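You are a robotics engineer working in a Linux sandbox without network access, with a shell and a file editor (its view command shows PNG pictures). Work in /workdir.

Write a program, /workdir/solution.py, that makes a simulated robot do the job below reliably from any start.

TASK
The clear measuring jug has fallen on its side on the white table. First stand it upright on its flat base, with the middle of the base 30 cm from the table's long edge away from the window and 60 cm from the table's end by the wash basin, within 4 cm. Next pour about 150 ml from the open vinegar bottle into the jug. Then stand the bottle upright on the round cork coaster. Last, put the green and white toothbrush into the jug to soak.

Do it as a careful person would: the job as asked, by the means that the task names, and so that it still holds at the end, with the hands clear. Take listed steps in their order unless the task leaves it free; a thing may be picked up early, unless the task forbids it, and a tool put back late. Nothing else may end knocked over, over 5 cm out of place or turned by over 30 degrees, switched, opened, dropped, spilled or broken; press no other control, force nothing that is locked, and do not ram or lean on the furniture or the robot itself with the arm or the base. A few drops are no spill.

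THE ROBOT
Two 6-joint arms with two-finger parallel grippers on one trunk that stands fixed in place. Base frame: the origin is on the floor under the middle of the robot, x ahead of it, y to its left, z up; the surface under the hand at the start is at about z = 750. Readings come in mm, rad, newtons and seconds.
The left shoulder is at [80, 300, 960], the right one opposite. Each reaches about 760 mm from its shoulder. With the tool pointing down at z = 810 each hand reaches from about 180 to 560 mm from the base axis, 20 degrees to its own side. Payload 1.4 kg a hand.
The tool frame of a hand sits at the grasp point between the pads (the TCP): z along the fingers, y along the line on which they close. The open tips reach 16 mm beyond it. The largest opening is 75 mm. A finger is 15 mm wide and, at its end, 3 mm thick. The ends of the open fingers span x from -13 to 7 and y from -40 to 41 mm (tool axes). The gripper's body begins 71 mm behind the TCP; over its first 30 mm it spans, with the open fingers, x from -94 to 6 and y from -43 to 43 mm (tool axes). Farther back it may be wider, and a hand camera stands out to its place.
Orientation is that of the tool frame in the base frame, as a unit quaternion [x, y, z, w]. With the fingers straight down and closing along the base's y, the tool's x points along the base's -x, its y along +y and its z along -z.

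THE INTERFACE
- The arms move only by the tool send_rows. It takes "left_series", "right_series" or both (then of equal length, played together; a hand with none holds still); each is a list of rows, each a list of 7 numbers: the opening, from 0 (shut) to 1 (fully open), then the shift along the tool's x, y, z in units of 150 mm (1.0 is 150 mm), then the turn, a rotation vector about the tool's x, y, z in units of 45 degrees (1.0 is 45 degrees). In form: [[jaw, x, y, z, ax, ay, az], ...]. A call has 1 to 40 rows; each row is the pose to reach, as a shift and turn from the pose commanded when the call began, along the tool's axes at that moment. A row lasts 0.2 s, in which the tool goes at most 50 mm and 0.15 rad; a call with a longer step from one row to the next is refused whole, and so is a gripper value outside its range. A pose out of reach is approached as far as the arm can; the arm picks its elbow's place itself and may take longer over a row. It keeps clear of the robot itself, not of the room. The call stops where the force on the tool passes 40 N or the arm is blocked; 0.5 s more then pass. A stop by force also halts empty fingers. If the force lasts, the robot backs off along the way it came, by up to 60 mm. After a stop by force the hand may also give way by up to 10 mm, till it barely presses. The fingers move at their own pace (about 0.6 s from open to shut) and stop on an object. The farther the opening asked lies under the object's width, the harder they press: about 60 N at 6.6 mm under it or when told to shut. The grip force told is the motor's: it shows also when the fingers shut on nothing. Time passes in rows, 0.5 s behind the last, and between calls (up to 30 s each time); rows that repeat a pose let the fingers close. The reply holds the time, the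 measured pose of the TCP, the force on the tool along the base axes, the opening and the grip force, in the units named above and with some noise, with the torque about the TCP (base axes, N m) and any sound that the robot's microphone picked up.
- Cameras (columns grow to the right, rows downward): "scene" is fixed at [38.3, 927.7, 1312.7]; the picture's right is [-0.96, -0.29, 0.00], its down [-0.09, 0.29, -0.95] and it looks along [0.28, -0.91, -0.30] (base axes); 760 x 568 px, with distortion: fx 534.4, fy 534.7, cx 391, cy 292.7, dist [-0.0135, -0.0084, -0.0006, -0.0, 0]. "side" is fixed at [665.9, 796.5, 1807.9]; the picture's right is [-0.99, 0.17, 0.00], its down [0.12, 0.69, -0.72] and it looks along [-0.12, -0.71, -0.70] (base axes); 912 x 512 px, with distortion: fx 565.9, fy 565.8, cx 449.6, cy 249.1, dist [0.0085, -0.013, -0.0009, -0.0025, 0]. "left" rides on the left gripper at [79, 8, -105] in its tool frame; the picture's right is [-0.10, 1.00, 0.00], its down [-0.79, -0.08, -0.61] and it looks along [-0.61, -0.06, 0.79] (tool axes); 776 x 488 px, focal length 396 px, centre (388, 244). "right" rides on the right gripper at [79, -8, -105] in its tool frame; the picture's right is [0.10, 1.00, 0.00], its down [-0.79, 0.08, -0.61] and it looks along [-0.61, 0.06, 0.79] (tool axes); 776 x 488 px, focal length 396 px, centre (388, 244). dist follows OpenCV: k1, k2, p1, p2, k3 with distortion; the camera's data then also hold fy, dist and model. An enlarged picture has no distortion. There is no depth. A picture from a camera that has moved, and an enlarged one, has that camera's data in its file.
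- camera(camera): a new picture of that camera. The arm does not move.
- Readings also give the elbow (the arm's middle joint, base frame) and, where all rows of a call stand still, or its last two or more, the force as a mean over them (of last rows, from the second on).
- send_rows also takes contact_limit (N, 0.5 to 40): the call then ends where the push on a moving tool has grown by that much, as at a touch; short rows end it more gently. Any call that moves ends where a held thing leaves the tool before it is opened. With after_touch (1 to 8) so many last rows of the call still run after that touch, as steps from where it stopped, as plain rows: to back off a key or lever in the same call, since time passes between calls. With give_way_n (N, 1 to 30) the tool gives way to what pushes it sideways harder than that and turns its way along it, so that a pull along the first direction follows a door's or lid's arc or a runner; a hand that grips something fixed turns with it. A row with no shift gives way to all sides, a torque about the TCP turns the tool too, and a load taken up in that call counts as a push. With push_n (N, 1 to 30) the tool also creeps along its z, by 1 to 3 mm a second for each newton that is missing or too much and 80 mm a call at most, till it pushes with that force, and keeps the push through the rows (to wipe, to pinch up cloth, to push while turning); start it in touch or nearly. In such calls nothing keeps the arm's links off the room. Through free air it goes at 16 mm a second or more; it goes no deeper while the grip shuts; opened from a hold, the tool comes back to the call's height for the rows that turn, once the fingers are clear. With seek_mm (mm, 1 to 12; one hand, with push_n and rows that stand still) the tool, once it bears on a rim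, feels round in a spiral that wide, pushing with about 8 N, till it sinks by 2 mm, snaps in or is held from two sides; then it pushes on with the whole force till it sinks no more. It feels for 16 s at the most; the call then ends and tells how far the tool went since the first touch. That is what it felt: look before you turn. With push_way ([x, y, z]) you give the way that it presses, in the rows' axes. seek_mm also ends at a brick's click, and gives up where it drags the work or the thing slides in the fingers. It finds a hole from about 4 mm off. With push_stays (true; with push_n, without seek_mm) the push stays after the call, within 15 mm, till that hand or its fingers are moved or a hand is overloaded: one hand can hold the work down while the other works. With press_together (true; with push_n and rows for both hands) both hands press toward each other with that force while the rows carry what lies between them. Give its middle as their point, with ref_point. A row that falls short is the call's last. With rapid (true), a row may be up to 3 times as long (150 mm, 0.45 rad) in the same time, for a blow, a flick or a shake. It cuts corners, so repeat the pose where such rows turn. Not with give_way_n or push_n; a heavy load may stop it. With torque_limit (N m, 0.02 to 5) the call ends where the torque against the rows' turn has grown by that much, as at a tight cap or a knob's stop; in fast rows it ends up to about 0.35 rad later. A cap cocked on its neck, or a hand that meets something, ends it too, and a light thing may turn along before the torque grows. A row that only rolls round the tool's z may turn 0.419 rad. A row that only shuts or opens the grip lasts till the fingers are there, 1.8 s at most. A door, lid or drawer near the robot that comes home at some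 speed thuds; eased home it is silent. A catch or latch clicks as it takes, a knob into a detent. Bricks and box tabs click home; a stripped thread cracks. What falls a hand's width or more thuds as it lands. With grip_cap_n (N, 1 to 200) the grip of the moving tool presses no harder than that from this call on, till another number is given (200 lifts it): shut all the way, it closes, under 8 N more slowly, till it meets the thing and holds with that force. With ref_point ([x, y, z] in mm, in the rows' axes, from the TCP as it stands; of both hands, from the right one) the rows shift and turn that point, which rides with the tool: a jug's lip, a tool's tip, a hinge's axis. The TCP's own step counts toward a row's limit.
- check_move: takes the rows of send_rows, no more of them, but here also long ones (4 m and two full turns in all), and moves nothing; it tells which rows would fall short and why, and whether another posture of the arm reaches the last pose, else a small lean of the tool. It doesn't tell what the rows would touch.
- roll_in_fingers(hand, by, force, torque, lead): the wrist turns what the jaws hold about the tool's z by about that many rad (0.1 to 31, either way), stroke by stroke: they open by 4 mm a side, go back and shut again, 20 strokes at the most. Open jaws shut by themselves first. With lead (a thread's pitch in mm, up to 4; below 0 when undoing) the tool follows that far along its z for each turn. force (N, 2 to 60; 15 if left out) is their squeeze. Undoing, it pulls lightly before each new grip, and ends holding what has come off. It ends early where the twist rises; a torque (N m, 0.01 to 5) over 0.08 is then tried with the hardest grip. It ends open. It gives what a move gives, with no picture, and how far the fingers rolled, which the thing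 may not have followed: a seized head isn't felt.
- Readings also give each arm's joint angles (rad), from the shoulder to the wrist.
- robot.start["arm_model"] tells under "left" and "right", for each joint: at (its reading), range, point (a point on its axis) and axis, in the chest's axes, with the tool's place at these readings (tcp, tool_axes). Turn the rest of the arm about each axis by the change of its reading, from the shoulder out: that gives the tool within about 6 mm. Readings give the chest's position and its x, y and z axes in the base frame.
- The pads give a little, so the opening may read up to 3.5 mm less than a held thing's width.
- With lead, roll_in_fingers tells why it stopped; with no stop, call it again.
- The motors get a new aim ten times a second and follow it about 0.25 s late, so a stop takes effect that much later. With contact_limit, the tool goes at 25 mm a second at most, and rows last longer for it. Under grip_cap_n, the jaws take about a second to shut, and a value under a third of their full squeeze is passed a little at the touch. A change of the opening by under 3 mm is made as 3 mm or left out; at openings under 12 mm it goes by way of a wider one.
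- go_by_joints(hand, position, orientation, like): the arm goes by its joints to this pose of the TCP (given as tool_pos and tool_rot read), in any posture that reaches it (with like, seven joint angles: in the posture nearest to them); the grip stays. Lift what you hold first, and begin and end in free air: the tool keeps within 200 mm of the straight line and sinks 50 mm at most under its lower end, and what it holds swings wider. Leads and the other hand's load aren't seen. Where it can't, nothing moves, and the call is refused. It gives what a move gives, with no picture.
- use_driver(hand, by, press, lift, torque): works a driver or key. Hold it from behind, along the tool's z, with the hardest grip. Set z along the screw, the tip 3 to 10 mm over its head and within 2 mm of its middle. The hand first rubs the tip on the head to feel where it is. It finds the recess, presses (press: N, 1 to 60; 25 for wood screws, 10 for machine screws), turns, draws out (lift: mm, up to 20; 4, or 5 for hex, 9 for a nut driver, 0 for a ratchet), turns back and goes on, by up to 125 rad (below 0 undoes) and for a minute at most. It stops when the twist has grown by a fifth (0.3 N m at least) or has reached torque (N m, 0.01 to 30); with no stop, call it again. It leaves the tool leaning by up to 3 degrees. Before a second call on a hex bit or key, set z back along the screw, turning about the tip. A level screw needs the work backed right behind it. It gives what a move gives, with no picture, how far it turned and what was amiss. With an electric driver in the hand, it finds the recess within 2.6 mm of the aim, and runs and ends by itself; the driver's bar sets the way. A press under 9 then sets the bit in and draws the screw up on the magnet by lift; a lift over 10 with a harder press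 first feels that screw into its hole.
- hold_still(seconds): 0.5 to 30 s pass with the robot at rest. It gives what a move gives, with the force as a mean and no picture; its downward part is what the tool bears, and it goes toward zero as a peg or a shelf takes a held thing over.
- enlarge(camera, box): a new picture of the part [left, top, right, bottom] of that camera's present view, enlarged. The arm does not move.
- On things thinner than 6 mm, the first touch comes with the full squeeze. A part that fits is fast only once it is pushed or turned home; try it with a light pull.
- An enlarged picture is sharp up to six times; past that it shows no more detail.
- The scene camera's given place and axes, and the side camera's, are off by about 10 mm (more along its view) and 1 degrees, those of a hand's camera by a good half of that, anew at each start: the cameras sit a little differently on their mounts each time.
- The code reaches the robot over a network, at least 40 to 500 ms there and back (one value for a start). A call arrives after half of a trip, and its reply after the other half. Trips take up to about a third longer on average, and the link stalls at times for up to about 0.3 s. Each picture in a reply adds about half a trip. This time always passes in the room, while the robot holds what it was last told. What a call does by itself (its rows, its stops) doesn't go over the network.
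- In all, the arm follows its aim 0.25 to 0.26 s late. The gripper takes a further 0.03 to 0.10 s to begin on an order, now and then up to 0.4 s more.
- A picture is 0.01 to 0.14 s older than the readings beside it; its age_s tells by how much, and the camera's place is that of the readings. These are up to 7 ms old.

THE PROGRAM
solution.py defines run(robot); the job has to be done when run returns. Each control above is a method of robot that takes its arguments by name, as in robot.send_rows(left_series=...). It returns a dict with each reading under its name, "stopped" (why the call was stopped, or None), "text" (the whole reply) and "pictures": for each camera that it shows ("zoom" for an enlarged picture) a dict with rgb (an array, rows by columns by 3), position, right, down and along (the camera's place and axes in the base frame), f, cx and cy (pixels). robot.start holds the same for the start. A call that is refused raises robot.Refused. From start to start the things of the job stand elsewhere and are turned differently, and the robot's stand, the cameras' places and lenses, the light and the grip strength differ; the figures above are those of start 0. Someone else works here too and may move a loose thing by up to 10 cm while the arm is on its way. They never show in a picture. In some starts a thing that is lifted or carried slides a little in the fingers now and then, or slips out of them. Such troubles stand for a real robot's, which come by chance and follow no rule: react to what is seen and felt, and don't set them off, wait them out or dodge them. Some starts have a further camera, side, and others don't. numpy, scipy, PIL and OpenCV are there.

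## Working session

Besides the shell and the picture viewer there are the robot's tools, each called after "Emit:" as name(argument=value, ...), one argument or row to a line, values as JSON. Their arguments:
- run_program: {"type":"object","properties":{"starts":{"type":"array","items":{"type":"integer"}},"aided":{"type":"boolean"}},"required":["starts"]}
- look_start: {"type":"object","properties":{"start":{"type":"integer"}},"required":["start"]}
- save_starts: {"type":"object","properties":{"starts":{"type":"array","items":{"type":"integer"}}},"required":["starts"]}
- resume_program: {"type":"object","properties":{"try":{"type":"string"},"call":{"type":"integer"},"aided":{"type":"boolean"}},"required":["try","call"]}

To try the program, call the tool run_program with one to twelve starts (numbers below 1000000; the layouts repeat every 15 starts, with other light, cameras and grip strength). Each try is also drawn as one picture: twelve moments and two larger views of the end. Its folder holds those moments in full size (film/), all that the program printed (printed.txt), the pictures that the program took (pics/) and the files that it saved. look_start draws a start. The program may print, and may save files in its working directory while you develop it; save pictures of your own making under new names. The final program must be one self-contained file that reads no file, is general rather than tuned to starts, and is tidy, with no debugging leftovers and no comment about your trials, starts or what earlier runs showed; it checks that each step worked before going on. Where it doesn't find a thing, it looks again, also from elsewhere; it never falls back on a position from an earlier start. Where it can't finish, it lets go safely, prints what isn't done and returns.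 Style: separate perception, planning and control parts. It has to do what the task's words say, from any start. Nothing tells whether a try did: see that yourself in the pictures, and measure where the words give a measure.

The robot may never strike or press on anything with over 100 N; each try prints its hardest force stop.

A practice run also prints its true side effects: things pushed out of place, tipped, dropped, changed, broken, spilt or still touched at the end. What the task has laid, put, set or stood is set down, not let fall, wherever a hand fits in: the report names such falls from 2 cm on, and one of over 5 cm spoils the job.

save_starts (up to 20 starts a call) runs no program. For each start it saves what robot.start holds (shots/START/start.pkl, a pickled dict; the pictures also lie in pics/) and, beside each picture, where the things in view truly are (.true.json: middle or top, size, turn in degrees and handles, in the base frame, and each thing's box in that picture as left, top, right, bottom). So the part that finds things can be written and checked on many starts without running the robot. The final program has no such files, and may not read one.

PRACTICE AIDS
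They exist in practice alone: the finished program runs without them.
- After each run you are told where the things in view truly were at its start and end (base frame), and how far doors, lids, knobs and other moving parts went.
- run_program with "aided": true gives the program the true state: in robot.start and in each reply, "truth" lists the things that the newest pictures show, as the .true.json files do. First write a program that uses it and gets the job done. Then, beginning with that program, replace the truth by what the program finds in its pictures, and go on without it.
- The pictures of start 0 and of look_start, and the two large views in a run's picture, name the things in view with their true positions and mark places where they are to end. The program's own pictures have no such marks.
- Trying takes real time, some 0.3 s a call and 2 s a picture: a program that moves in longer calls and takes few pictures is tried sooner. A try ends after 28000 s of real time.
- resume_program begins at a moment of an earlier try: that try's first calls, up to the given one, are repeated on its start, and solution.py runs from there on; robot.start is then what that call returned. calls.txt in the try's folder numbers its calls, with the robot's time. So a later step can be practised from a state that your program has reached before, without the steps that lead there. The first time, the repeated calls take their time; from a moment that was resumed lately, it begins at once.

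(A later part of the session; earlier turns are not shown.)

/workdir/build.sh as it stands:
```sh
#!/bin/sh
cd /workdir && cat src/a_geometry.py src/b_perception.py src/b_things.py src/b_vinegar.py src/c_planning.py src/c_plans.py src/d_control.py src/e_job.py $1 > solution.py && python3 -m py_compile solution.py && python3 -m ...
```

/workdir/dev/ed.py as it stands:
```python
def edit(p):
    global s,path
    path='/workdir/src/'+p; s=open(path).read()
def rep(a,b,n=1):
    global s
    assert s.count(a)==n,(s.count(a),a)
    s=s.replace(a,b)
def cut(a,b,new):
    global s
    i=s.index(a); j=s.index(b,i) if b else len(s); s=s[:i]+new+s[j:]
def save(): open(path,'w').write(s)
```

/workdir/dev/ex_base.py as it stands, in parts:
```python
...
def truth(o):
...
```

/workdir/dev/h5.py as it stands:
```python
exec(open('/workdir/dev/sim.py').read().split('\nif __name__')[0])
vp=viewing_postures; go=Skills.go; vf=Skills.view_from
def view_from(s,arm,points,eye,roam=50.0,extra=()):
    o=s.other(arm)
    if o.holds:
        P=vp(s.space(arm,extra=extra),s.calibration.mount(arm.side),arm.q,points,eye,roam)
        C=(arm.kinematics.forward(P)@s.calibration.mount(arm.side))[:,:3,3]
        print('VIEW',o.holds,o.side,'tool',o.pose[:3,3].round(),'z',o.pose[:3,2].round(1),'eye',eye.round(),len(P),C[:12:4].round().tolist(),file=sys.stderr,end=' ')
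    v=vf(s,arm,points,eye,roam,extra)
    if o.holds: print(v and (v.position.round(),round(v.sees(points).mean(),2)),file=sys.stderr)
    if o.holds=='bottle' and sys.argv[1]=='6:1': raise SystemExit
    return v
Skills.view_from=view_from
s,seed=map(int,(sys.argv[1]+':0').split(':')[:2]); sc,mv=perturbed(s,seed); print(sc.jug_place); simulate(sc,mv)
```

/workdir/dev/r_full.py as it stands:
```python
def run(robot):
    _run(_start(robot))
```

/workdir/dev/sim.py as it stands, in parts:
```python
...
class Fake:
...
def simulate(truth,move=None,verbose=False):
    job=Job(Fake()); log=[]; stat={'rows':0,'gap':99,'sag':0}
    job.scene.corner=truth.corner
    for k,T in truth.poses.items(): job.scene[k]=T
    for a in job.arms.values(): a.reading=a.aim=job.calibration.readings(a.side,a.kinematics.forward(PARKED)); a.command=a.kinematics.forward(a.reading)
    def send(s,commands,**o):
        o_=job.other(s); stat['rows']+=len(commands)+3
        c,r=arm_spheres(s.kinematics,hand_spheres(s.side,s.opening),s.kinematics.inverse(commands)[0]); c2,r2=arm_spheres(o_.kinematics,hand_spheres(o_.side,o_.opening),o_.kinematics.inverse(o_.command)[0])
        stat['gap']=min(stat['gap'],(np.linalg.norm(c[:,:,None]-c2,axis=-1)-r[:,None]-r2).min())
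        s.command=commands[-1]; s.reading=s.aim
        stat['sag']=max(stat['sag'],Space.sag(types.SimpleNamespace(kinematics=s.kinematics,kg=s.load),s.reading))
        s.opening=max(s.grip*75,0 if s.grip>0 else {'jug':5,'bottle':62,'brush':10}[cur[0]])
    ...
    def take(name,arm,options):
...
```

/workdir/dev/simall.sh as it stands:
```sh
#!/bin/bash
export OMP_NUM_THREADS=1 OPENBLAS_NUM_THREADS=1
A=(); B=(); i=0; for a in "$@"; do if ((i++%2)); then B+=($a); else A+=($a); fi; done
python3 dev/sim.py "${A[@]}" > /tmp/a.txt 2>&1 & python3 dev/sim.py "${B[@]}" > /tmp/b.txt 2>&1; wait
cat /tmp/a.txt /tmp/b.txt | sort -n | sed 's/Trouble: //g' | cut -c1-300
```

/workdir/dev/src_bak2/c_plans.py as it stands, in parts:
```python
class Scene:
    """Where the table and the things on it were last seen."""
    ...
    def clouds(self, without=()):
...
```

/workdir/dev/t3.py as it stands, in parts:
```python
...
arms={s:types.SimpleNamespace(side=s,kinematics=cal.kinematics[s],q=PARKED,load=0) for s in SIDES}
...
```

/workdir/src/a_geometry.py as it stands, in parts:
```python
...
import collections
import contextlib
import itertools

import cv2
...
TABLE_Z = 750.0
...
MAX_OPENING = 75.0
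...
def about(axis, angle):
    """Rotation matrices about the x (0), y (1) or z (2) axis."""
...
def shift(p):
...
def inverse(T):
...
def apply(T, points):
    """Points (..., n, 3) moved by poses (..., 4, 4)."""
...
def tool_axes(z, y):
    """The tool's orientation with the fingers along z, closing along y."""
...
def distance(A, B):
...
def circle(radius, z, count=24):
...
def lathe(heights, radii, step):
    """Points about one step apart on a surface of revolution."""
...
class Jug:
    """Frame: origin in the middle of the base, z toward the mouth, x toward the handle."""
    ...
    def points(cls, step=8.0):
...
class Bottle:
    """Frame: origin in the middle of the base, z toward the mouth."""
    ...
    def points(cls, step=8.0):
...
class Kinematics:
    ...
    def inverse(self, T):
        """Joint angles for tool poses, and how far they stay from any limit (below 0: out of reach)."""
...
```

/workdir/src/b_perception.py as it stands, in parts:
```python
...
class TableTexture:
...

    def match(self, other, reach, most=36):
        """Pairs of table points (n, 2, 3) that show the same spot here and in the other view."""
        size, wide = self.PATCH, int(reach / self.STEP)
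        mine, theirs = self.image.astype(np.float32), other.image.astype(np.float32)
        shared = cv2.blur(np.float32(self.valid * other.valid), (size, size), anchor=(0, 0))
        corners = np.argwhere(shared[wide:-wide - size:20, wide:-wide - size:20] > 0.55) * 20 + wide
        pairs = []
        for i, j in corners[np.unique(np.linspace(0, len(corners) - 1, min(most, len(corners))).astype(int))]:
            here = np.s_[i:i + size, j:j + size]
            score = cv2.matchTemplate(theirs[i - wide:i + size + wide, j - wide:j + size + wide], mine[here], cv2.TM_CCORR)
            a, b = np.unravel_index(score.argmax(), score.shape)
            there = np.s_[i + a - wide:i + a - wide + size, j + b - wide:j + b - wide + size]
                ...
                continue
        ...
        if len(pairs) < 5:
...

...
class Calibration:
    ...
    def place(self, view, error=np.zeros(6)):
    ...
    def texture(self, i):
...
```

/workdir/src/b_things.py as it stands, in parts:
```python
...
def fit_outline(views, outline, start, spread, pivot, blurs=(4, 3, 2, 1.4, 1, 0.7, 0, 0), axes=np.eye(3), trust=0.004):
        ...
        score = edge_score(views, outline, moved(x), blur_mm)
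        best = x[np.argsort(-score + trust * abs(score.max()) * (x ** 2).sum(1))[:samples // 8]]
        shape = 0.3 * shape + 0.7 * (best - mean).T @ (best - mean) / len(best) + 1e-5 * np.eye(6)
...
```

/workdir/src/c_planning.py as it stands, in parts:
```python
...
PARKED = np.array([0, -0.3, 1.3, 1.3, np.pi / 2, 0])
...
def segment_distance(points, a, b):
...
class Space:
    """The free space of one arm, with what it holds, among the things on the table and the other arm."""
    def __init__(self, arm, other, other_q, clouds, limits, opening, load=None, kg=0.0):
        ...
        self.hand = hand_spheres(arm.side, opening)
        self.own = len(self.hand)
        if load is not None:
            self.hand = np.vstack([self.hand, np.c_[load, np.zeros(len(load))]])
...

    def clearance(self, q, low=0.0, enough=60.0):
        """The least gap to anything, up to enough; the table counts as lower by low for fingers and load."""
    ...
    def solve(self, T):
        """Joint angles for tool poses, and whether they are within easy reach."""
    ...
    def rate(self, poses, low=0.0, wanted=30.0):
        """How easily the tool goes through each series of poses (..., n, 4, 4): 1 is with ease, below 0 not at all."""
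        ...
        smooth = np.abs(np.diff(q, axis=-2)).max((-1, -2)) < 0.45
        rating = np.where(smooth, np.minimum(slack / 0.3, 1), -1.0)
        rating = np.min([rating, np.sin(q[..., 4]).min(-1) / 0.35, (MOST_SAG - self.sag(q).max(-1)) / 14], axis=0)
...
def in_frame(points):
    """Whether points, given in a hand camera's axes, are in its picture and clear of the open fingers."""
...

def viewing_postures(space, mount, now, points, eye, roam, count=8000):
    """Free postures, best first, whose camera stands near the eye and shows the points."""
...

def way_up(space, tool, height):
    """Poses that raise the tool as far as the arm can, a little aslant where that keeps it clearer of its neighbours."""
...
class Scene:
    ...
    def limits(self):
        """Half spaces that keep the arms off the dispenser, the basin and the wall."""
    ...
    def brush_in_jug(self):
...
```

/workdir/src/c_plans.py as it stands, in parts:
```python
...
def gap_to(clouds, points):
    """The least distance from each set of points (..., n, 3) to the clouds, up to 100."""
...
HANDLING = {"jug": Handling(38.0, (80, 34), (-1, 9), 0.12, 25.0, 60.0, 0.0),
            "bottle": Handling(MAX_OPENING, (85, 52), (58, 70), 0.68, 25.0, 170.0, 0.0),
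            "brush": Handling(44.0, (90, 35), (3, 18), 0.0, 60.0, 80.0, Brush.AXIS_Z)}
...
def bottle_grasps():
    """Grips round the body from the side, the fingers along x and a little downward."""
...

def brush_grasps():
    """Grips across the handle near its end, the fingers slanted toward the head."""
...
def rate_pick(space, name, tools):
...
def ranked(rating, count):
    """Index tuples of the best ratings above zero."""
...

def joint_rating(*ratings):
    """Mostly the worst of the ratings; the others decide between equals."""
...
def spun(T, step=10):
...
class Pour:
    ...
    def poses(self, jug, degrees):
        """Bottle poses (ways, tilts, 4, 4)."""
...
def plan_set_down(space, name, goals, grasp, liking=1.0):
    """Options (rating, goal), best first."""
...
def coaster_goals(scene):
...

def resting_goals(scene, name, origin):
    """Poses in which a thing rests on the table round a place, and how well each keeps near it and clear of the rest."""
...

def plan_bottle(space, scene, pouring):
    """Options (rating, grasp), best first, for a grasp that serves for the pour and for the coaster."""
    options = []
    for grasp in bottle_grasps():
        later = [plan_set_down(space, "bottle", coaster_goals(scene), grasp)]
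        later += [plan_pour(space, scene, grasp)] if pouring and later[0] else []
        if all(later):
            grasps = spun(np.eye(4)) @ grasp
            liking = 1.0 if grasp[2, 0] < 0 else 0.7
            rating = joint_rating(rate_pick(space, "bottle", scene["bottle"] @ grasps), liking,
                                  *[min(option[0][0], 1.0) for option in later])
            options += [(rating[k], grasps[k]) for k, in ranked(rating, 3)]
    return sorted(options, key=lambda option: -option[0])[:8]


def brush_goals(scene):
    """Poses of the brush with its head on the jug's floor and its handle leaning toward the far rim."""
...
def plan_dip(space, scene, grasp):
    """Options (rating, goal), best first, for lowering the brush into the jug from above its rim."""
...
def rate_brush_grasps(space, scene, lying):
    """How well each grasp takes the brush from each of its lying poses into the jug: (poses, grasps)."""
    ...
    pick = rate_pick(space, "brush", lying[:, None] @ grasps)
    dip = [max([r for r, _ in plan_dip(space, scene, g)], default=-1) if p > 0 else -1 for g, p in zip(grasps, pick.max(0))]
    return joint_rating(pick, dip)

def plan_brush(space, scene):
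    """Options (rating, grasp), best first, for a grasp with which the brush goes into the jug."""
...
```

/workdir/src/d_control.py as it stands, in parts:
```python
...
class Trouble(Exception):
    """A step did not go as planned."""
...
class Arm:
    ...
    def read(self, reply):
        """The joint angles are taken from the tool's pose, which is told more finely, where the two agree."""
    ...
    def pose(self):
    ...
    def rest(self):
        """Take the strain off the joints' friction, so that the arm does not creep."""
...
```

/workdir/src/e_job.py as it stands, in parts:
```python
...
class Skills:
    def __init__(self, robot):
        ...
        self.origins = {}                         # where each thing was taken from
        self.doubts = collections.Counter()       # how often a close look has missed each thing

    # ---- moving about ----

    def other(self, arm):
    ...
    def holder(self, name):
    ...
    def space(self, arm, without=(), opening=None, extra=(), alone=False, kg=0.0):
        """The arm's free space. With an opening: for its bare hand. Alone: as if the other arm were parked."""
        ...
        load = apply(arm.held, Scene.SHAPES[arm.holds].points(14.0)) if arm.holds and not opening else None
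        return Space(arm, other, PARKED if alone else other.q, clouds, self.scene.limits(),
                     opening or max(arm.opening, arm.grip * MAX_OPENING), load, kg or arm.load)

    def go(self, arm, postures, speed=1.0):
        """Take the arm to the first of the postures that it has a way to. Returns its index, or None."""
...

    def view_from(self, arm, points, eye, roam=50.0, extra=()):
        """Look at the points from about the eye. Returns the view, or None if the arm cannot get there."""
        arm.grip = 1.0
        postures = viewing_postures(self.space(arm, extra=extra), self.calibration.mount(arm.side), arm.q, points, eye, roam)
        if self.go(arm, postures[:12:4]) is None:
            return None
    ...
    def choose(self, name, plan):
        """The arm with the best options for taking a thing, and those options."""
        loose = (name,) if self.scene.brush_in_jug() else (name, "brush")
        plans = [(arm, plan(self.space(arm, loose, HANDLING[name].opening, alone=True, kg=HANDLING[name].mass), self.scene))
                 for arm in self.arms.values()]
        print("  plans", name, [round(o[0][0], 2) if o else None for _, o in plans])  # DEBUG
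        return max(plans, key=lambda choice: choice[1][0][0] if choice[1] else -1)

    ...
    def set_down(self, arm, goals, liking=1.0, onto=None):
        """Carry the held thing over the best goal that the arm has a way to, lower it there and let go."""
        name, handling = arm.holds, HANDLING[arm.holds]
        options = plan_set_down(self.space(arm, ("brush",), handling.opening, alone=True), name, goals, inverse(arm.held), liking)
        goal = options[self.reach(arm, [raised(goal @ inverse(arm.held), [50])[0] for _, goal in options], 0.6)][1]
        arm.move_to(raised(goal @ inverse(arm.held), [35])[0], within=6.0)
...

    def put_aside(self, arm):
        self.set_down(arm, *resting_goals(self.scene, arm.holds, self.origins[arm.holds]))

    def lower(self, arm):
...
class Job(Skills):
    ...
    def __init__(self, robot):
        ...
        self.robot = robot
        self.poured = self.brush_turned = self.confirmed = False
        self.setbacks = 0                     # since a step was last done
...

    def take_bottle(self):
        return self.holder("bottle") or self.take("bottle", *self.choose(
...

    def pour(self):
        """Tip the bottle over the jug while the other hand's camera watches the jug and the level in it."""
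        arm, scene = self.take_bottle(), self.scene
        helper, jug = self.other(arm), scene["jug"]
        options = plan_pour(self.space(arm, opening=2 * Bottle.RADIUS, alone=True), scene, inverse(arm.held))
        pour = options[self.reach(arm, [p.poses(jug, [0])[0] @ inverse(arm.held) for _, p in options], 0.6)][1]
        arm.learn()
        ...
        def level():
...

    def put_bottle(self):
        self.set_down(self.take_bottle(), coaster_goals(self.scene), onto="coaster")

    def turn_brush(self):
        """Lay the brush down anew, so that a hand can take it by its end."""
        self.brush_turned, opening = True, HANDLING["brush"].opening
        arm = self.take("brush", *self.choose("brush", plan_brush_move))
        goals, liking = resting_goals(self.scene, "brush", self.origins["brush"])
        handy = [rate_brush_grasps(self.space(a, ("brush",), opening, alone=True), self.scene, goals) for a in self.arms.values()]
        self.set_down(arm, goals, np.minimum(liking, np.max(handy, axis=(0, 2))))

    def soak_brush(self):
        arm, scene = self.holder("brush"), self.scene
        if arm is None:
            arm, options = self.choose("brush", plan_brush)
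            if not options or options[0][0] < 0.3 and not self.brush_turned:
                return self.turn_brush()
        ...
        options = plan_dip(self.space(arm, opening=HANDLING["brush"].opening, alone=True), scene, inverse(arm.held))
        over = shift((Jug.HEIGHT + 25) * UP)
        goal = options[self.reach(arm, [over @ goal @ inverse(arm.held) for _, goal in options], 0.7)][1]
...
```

```bash
cd /workdir && python3 - <<'E'
exec(open('/workdir/dev/ed.py').read())
edit('c_planning.py')
cut('def viewing_postures(','def way_up(','''def viewing_postures(space, mount, now, points, eye, count=10000):
    """Free postures, best first, whose camera shows the points from about the eye, or else from farther round them."""
    rng, middle = np.random.default_rng(1), points.mean(0)
    offset = rng.normal(size=(count, 3)) * np.geomspace(12, 200, count)[:, None]
    swing = rng.normal(size=count) * rng.permutation(np.geomspace(0.03, 1.2, count))
    eyes = middle + about(2, swing) @ (eye - middle) + offset
    aim = np.c_[rng.normal(0, 0.15, count), rng.normal(-0.24, 0.1, count), np.ones(count)]
    R = tool_axes(middle - eyes, np.cross(middle - eyes, rng.normal(size=(count, 3))))
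    cameras = pose(R @ np.swapaxes(tool_axes(aim, np.cross(aim, [1, 0, 0])), 1, 2), eyes)
    q, ok = space.solve(cameras @ inverse(mount))
    framed = in_frame(apply(inverse(cameras), points))
    cost = np.linalg.norm(offset, axis=1) / 50 + 2.5 * np.abs(swing) + 2 * np.linalg.norm(aim[:, :2] - [0, -0.24], axis=1)
    cost += 3 * np.maximum(0, np.abs(q[:, 4] - np.pi / 2) - 1.0) + 0.3 * np.linalg.norm(q - now, axis=1) + 10 * (1 - framed.mean(1))
    order, found = np.flatnonzero(ok)[np.argsort(cost[ok])], []
    centres, radii = (part[space.other_spheres[1] > 12] for part in space.other_spheres)
    for part in np.array_split(order, 1 + len(order) // 300):
        if not len(part) or len(found) > 20 and cost[part[0]] > np.sort(cost[found])[20]:
            break
        part = part[space.clearance(q[part], enough=36.0) > 35]
        hidden = (segment_distance(centres, cameras[part, None, :3, 3], points[None]) < radii).any(-1)
        cost[part] += 10 * (framed[part] & hidden).mean(1)
        found += list(part)
    return q[sorted(found, key=lambda k: cost[k])]


''')
save()
edit('e_job.py')
rep("def view_from(self, arm, points, eye, roam=50.0, extra=()):","def view_from(self, arm, points, eye, extra=()):")
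rep("arm.q, points, eye, roam)","arm.q, points, eye)")
rep("postures[:12:4]","postures[:20:5]")
save()
s=open('/workdir/dev/h5.py').read().replace(",roam=50.0","").replace(",roam","")
s=s.replace("Skills.view_from=view_from","""Skills.view_from=view_from
pp=plan_pour; re=Skills.reach
def plan_pour(*a):
    o=pp(*a)
    if sys._getframe(1).f_code.co_name=='pour': print([(round(float(r),2),deg(p.way),deg(p.spin)) for r,p in o],file=sys.stderr)
    return o
def reach(s,arm,tools,speed=1):
    q0=arm.q; k=re(s,arm,tools,speed); print('reach',k,q0.round(1),arm.kinematics.inverse(np.array(tools))[0][0].round(1),file=sys.stderr); return k
Skills.reach=reach""")
open('/workdir/dev/h5.py','w').write(s)
E
export OMP_NUM_THREADS=1; python3 dev/h5.py 6:1 2>&1 | tail -4 & python3 dev/h5.py 3 > /tmp/b.txt 2>&1; wait; tail -2 /tmp/b.txt
```

```text
[(1.26, 255, 92), (0.18, 240, 115), (0.12, 45, 47), (0.07, 60, 25), (0.02, 90, 2)]
reach 2 [ 0.2  0.   2.1  1.1  2.5 -1.4] [-0.1  0.5  1.5  1.1  0.6  1.6]
VIEW bottle left tool [ 359.  -43. 1010.] z [ 0.8  0.3 -0.6] eye [ 230. -147.  894.] 7 [[214.0, -325.0, 844.0], [83.0, -383.0, 934.0]] (array([ 214., -325.,  844.]), np.float64(0.93))
[450.  50. 750.]
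VIEW brush right tool [ 426.   59. 1100.] z [ 0.9 -0.3 -0.3] eye [ 225.  189. 1032.] 16 [[241.0, 310.0, 1081.0], [244.0, 307.0, 1037.0], [258.0, 391.0, 1132.0]] (array([ 241.,  310., 1081.]), np.float64(0.96))
[450.  50. 750.]
```

```bash
cd /workdir && python3 - <<'E'
exec(open('/workdir/dev/ed.py').read())
edit('a_geometry.py'); rep("import contextlib\n","import contextlib\nimport copy\n"); save()
edit('c_planning.py')
rep('''        self.own = len(self.hand)
''','''        self.own, self.roll_sign = len(self.hand), 0
''')
rep('''    def clearance(self, q, low''','''    def rolled(self, sign):
        """This space with the wrist rolled to one side only: camera uppermost, it cannot change sides and stay level."""
        space = copy.copy(self)
        space.roll_sign = sign
        return space

    def clearance(self, q, low''')
rep("rating = np.where(smooth, np.minimum","rating = np.where(smooth & (q[..., 0, 5] * self.roll_sign >= 0), np.minimum")
save()
edit('c_plans.py')
cut('def plan_bottle(','def brush_goals(','''def plan_bottle(space, scene, pouring):
    """Options (rating, grasp), best first, for a grasp that serves for the pour and for the coaster."""
    options = []
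    for grasp in bottle_grasps():
        for sign in (1, -1) if camera_is_up(grasp) else (0,):
            room, grasps = space.rolled(sign), spun(np.eye(4)) @ grasp
            pick = rate_pick(room, "bottle", scene["bottle"] @ grasps)
            later = [pick.max() > 0 and plan_set_down(room, "bottle", coaster_goals(scene), grasp)]
            later += [plan_pour(room, scene, grasp)] if pouring and later[0] else []
            if all(later):
                rating = joint_rating(pick, 0.7 if sign else 1.0, *[min(option[0][0], 1.0) for option in later])
                options += [(rating[k], grasps[k]) for k, in ranked(rating, 3)]
    return sorted(options, key=lambda option: -option[0])[:8]


''')
rep('''def brush_grasps():''','''def camera_is_up(grasp):
    return grasp[2, 0] > 0


def brush_grasps():''')
save()
edit('e_job.py')
rep('''        return Space(arm, other, PARKED if alone else other.q, clouds, self.scene.limits(),
                     opening or max(arm.opening, arm.grip * MAX_OPENING), load, kg or arm.load)
''','''        space = Space(arm, other, PARKED if alone else other.q, clouds, self.scene.limits(),
                      opening or max(arm.opening, arm.grip * MAX_OPENING), load, kg or arm.load)
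        return space.rolled(np.sign(arm.q[5])) if arm.holds == "bottle" and camera_is_up(inverse(arm.held)) else space
''')
save()
E
dev/simall.sh 0 3 10 6:1 8:1 7:1 0:1 10:3 3:5 0:5 10:5 6:5 8:5 13:5 9:1 11:1 12:1 14:1 1:4 2:4 | sed 's/foot 1.00 eye 2[89].,1[345]., //'
```

```text
0  jug l 1.30, bot l 0.89^, foot 1.00 eye 302,134, bru l 0.53 | t 281 gap 53 sag 35 cpu 16 
0:1 bottle[51. 23.] jug l 1.30, bot r 0.94, bot r 0.94, bru l 0.84 | t 325 gap 53 sag 69 cpu 32 {'bottle moved': 1}
0:5 bottle[ 39. -59.] jug l 1.30, bot l 0.89^, bot l 0.89, foot 1.00 eye 302,134, bru l 0.74 | t 298 gap 50 sag 48 cpu 26 {'bottle moved': 1}
1:4 jug[51. 51.] jug l 1.30, jug l 1.30, bot l 1.30, bru r 1.30 | t 322 gap 50 sag 55 cpu 16 {'jug moved': 1}
2:4 jug[47. 22.] jug l 1.30, jug l 1.30, bot l 1.30, foot 1.00 eye 302,134, bru r 1.30 | t 316 gap 47 sag 53 cpu 20 {'jug moved': 1}
3  jug l 1.06, bot l 0.89^, bru r 0.39 | t 277 gap 35 sag 31 cpu 17 
3:5 bottle[84. 23.] jug l 1.10, bot l 0.89^, bot l 1.00, bru r 0.39 | t 308 gap 35 sag 45 cpu 24 {'bottle moved': 1}
6:1 bottle[-48.  64.] jug l 1.30, bot l 0.89^, bot l 0.88^, bru r 1.30 | t 305 gap 77 sag 30 cpu 20 {'bottle moved': 1}
6:5 bottle[ -9. -62.] jug l 1.30, bot l 0.90, bot l 0.90, bru r 1.30 | t 308 gap 62 sag 45 cpu 23 {'bottle moved': 1}
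7:1 bottle[ 66. -69.] jug l 1.30, bot l 1.30, bot l 1.30, foot 0.96 eye 296,139, bru r 0.40 | t 328 gap 39 sag 64 cpu 30 {'bottle moved': 1}
8:1 bottle[-59.  17.] jug l 1.30, bot l 1.01, bot l -1.00, bot l -1.00, bot l -1.00, bot l -1.00, bot l -1.00 | t 312 gap 63 sag 12 cpu 20 {'bottle moved': 1, 'no hand can take the bottle as it lies': 5, 'Not done: the vinegar is not poured': 1, 'Not done: the bottle is not on the coaster': 1, 'Not 
8:5 bottle[82. -3.] jug l 1.09, bot l 0.92, bot l 1.30, bru r 0.76 | t 346 gap 36 sag 68 cpu 24 {'bottle moved': 1}
9:1 bottle[-33.  85.] jug l 1.30, bot l 1.30, bot l 1.30, foot 1.00 eye 302,134, bru r 1.30 | t 315 gap 42 sag 52 cpu 26 {'bottle moved': 1}
10  jug l 1.30, bot l 0.42^, bru l 1.30, bru l 1.30 | t 364 gap 31 sag 64 cpu 50 
10:3 coaster[88. 23.] jug l 1.30, bot l 0.15^, held bottle seen 0.16, foot 0.98 eye 284,220, bru l 1.30, bru l 1.30 | t 392 gap 33 sag 31 cpu 60 {'coaster moved': 1}
10:5 bottle[62. 21.] jug l 1.30, bot l 0.24^, bot l 0.24^, bru l 1.30, bru l 1.30 | t 391 gap 58 sag 64 cpu 61 {'bottle moved': 1}
11:1 bottle[-65. -21.] jug l 1.30, bot l 1.30, bot l 1.30, foot 1.00 eye 302,134, bru r 1.30 | t 303 gap 44 sag 67 cpu 23 {'bottle moved': 1}
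12:1 bottle[ 15. -71.] jug l 1.30, bot l 1.30, bot l 0.89, foot 1.00 eye 274,142, bru r 1.30 | t 314 gap 40 sag 63 cpu 21 {'bottle moved': 1}
13:5 bottle[56. 70.] jug l 1.30, bot l 0.98, bot l 1.16, foot 1.00 eye 275,142, bru r 0.81 | t 322 gap 43 sag 55 cpu 27 {'bottle moved': 1}
14:1 bottle[64. 49.] jug l 1.30, bot l 1.30, bot l 1.30, foot 1.00 eye 302,134, bru r 1.30 | t 304 gap 37 sag 64 cpu 28 {'bottle moved': 1}
```

```bash
cd /workdir && python3 - <<'E'
exec(open('/workdir/dev/ed.py').read())
edit('a_geometry.py'); rep("import itertools\n","import functools\nimport itertools\n"); save()
edit('b_perception.py')
rep('''    def match(self, other, reach, most=36):''','''    def plain_share(self, points):
        """What share of each set of points (..., n, 3) was seen as bare table."""
        cells = np.clip(((points[..., :2] - self.ORIGIN) / self.STEP).round().astype(int), 0, np.array(self.valid.shape) - 1)
        return self.valid[cells[..., 0], cells[..., 1]].mean(-1)

    def match(self, other, reach, most=36):''')
save()
edit('c_plans.py')
cut('def resting_goals(','def brush_goals(','''def plan_coaster(space, scene, grasp):
    return plan_set_down(space, "bottle", coaster_goals(scene), grasp)


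def resting_goals(scene, name, origin, textures):
    """Poses in which a thing rests on the table round its origin, and how well each keeps near it and clear of the rest."""
    offsets = np.vstack([[0, 0, 0], circle(60, 0, 6), circle(120, 0, 12), circle(180, 0, 12)])
    goals = spun(shift(np.r_[origin[:2], TABLE_Z + HANDLING[name].rest] + offsets)[:, None], 20).reshape(-1, 4, 4)
    points, area = apply(goals, Scene.SHAPES[name].points(20)), scene.area()
    inside = ((points[..., :2] > area[:, 0]) & (points[..., :2] < area[:, 1] - 60)).all((1, 2))
    away = np.hypot(*(goals[:, :2, 3] - origin[:2]).T)
    plain = np.max([texture.plain_share(points * [1, 1, 0]) for texture in textures], axis=0)
    missing = [lathe([0, 50], [0, 150], 15) * [1, 1, 0] + np.r_[place[:2], TABLE_Z] for other, place in scene.sought.items()
               if place is not None and scene[other] is None and other != "brush"]
    rating = np.min([(gap_to(scene.clouds(without=(name,)), points) - 8) / 30, 0.2 + gap_to(missing, points) / 20,
                     1 - away / 400, np.where(away < 1, 1, 0.1 + 0.9 * plain ** 12)], axis=0)
    return goals, np.where(inside, rating, -1.0)


def bottle_holds(space, scene, needs):
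    """The ways (space, grasp, rating) of holding the bottle with which all the plans in needs can be carried out."""
    for grasp in bottle_grasps():
        for sign in (1, -1) if camera_is_up(grasp) else (0,):
            ratings = [0.7 if sign else 1.0]
            for plan in needs:
                ratings.append(min(best(plan(space.rolled(sign), scene, grasp)), 1.0) if ratings[-1] > 0 else -1.0)
            if ratings[-1] > 0:
                yield space.rolled(sign), grasp, ratings


def plan_bottle(space, scene, needs):
    """Options (rating, grasp), best first, for taking the bottle."""
    options = []
    for room, grasp, ratings in bottle_holds(space, scene, needs):
        grasps = spun(np.eye(4)) @ grasp
        rating = joint_rating(rate_pick(room, "bottle", scene["bottle"] @ grasps), *ratings)
        options += [(rating[k], grasps[k]) for k, in ranked(rating, 3)]
    return sorted(options, key=lambda option: -option[0])[:8]


def rate_bottle_places(space, scene, standing, needs):
    """How well the bottle can be taken, from any side, where it stands in each of the poses."""
    rating = np.full(len(standing), -1.0)
    for room, grasp, ratings in bottle_holds(space, scene, needs):
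        rating = np.maximum(rating, np.minimum(rate_pick(room, "bottle", standing @ grasp), min(ratings)))
    return np.where(distance(standing[:, None], standing) < 1, rating, -1.0).max(1)


''')
rep('''def joint_rating(''','''def best(options):
    return options[0][0] if options else -1.0


def joint_rating(''')
rep("dip = [max([r for r, _ in plan_dip(space, scene, g)], default=-1) if p > 0 else -1 for g, p in zip(grasps, pick.max(0))]",
    "dip = [best(plan_dip(space, scene, g)) if p > 0 else -1 for g, p in zip(grasps, pick.max(0))]")
rep('''def plan_brush(space, scene):''','''def rate_brush_places(space, scene, lying):
    return rate_brush_grasps(space, scene, lying).max(1)


def plan_brush(space, scene):''')
rep('''        best = x''','''        best = x''',0)
save()
edit('e_job.py')
rep('''        loose = (name,) if self.scene.brush_in_jug() else (name, "brush")
        plans = [(arm, plan(self.space(arm, loose, HANDLING[name].opening, alone=True, kg=HANDLING[name].mass), self.scene))
                 for arm in self.arms.values()]
''','''        plans = [(arm, plan(self.working_space(arm, name), self.scene)) for arm in self.arms.values()]
''')
rep("key=lambda choice: choice[1][0][0] if choice[1] else -1)","key=lambda choice: best(choice[1]))")
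rep("[round(o[0][0], 2) if o else None for _, o in plans]","[round(float(best(o)), 2) for _, o in plans]")
rep('''    def go(self, arm, postures''','''    def working_space(self, arm, name):
        """The space in which the arm's work with a thing is planned."""
        loose = (name,) if self.scene.brush_in_jug() else (name, "brush")
        return self.space(arm, loose, HANDLING[name].opening, alone=True, kg=HANDLING[name].mass)

    def go(self, arm, postures''')
rep('''        name, handling = arm.holds, HANDLING[arm.holds]
        options = plan_set_down(self.space(arm, ("brush",), handling.opening, alone=True), name, goals, inverse(arm.held), liking)
''','''        options = plan_set_down(self.working_space(arm, arm.holds), arm.holds, goals, inverse(arm.held), liking)
''')
rep('''    def put_aside(self, arm):
        self.set_down(arm, *resting_goals(self.scene, arm.holds, self.origins[arm.holds]))
''','''    def put_aside(self, arm, rate=None):
        """Set the held thing down about where it came from; with a rating of places, where it is handy to take anew."""
        name, textures = arm.holds, [view.texture for view in self.calibration.views if view.texture]
        goals, liking = resting_goals(self.scene, name, self.origins[name], textures)
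        if rate:
            self.regrasps[name] += 1
            if self.regrasps[name] > 3:
                raise Trouble(f"there is no good way to hold the {name}")
            handy = [rate(self.working_space(a, name), self.scene, goals) for a in self.arms.values()]
            liking = np.minimum(liking, np.max(handy, axis=0))
        self.set_down(arm, goals, liking)
''')
rep('''        self.doubts = collections.Counter()       # how often a close look has missed each thing
''','''        self.doubts = collections.Counter()       # how often a close look has missed each thing
        self.regrasps = collections.Counter()     # how often each thing was set down for a better grasp
''')
rep("self.poured = self.brush_turned = self.confirmed = False","self.poured = self.confirmed = False")
cut('''    def take_bottle(self):''','''    def pour(self):''','''    def take_bottle(self, *needs):
        """The arm that holds the bottle, by a grasp that serves for as many of the plans in needs as may be."""
        for count in range(len(needs), -1, -1):
            if not self.holder("bottle"):
                arm, options = self.choose("bottle", functools.partial(plan_bottle, needs=needs[:count]))
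                if best(options) > 0.12 or count == 0:
                    self.take("bottle", arm, options)
        return self.holder("bottle")

''')
rep('''        arm, scene = self.take_bottle(), self.scene''','''        arm, scene = self.take_bottle(plan_pour, plan_coaster), self.scene''')
rep('''        options = plan_pour(self.space(arm, opening=2 * Bottle.RADIUS, alone=True), scene, inverse(arm.held))
''','''        options = plan_pour(self.working_space(arm, "bottle"), scene, inverse(arm.held))
        if not options:
            return self.put_aside(arm, functools.partial(rate_bottle_places, needs=[plan_pour]))
''')
cut('''    def put_bottle(self):''','''        over = shift((Jug.HEIGHT''','''    def put_bottle(self):
        arm = self.take_bottle(plan_coaster)
        if not plan_coaster(self.working_space(arm, "bottle"), self.scene, inverse(arm.held)):
            return self.put_aside(arm, functools.partial(rate_bottle_places, needs=[plan_coaster]))
        self.set_down(arm, coaster_goals(self.scene), onto="coaster")

    def soak_brush(self):
        """Take the brush by its end, if need be after laying it down anew, and lower it into the jug head first."""
        arm, scene = self.holder("brush"), self.scene
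        if arm is None:
            arm, options = self.choose("brush", plan_brush)
            if best(options) < (0 if self.regrasps["brush"] else 0.3):
                return self.put_aside(self.take("brush", *self.choose("brush", plan_brush_move)), rate_brush_places)
            self.take("brush", arm, options)
        options = plan_dip(self.working_space(arm, "brush"), scene, inverse(arm.held))
''')
save()
s=open('/workdir/dev/sim.py').read()
s=s.replace("    job.scene.corner=truth.corner\n","    job.scene.corner=truth.corner; job.calibration.views=[types.SimpleNamespace(texture=types.SimpleNamespace(plain_share=lambda p:np.ones(len(p))))]\n")
open('/workdir/dev/sim.py','w').write(s)
E
grep -n "\bbest\b" src/*.py | grep -v "best first\|best(" | cut -c1-140; dev/simall.sh 0 3 10 8:1 10:3 10:5 8:9 3:9 | sed 's/foot 1.00 eye [23]..,1[345]., //'
```

```text
src/b_things.py:104:    """The pose near start that fits the edges best.
src/b_things.py:120:        best = x[np.argsort(-score + trust * abs(score.max()) * (x ** 2).sum(1))[:samples // 8]]
src/b_things.py:121:        shape = 0.3 * shape + 0.7 * (best - mean).T @ (best - mean) / len(best) + 1e-5 * np.eye(6)
src/b_things.py:122:        mean = best.mean(0)
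src/b_things.py:156:    """Fit from several starts. The best pose, if its outline is supported well enough."""
src/b_things.py:237:    best = np.argsort(-score.max(1))[:600]
src/b_things.py:238:    poses = poses_at(places[best]).reshape(-1, 4, 4)
src/b_things.py:239:    return poses[peaks(score[best], apply(poses, [[0, 0, 0], [0, 0, Jug.HEIGHT]]), count, 45)]
src/b_things.py:275:    best, yaw = np.max(scores, 0), yaws[np.argmax(scores, 0)]
src/b_things.py:277:              for k in peaks(best, grid, 2, 60) if best.ravel()[k] > 0.35 for flip in (0, np.pi)]
src/c_planning.py:231:    best = (((gaps + 20) * reached[:, 1:]).mean(1) + 3 * (np.arange(len(ways)) == 0)).argmax()
src/c_planning.py:232:    return poses[best, reached[best]]
src/c_plans.py:71:    """Index tuples of the best ratings above zero."""
src/e_job.py:192:        """The arm with the best options for taking a thing, and those options."""
src/e_job.py:235:        """Carry the held thing over the best goal that the arm has a way to, lower it there and let go."""
0  jug l 1.30, bot l 0.89^, bru l 0.53 | t 281 gap 53 sag 35 cpu 18 
3  jug l 1.06, bot l 0.89^, bru r 0.39 | t 277 gap 35 sag 31 cpu 20 
3:9 bottle[66. 21.] jug l 1.21, bot l 0.89^, bot l 1.11, bru r 0.39 | t 299 gap 35 sag 45 cpu 38 {'bottle moved': 1}
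8:1 bottle[-59.  17.] jug l 1.30, bot l 1.01, bot r 1.30, bot l 1.30, bru r 0.75 | t 413 gap 63 sag 65 cpu 41 {'bottle moved': 1}
8:9 bottle[-27. -92.] jug l 1.30, bot l 0.96, bot l 1.30, bru r 0.76 | t 333 gap 60 sag 55 cpu 34 {'bottle moved': 1}
10  jug l 1.30, bot l 0.42^, bru l 1.30, bru l 1.30 | t 364 gap 31 sag 64 cpu 50 
10:3 coaster[88. 23.] jug l 1.30, bot l 0.15^, held bottle seen 0.16, foot 0.98 eye 284,220, bru l 1.30, bru l 1.30 | t 424 gap 33 sag 31 cpu 69 {'coaster moved': 1}
10:5 bottle[62. 21.] jug l 1.30, bot l 0.24^, bot l 0.24^, bru l 1.30, bru l 1.30 | t 391 gap 58 sag 64 cpu 67 {'bottle moved': 1}
```

```bash
cd /workdir && sed -i 's/\bbest(/best_rating(/g' src/c_plans.py src/e_job.py && ./build.sh "dev/harness.py dev/r_full.py" && python3 -c "import ast;ast.parse(open('solution.py').read())" && dev/simall.sh 2 4 | cut -c1-150
```

```text
  down [ 0. -0. -3.] 0.0
  down [-0.  0. -3.] 0.0
  down [-0. -0. -3.] 0.0
  down [-0. -0. -3.] 0.0
  move 0.0 load 0.00
  move 0.0 load 0.00
  move 0.0 load 0.00
  move 0.0 load 0.00
  move 0.0 load 0.00
  move 0.0 load 0.00
  move 0.0 load 0.00
  move 0.0 load 0.00
  move 0.0 load 0.00
  move 0.0 load 0.00
  move 0.0 load 0.00
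  move 0.0 load 0.00
  move 0.0 load 0.00
  move 0.0 load 0.00
  move 0.0 load 0.00
  move 0.0 load 0.00
  move 0.0 load 0.00
  move 0.0 load 0.00
  move 0.0 load 0.00
  move 0.0 load 0.00
  move 0.0 load 0.00
  move 0.0 load 0.00
  move 0.0 load 0.12
  move 0.0 load 0.12
  move 0.0 load 0.12
  move 0.0 load 0.12
  move 0.0 load 0.68
  move 0.0 load 0.68
  move 0.0 load 0.68
  move 0.0 load 0.68
  plans bottle [1.3, -1.0]
  plans bottle [1.3, -1.0]
  plans brush [-1.0, 1.3]
  plans brush [1.04, 1.3]
  plans jug [1.3, -1.0]
  plans jug [1.3, -1.0]
The jug holds about 150 ml.
The jug holds about 150 ml.
2  jug l 1.30, bot l 1.30, foot 1.00 eye 302,134, bru r 1.30 | t 277 gap 75 sag 58 cpu 20 
4  jug l 1.30, bot l 1.30, foot 1.00 eye 290,150, bru r 1.30 | t 281 gap 48 sag 65 cpu 22 
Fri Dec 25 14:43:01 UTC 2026
```

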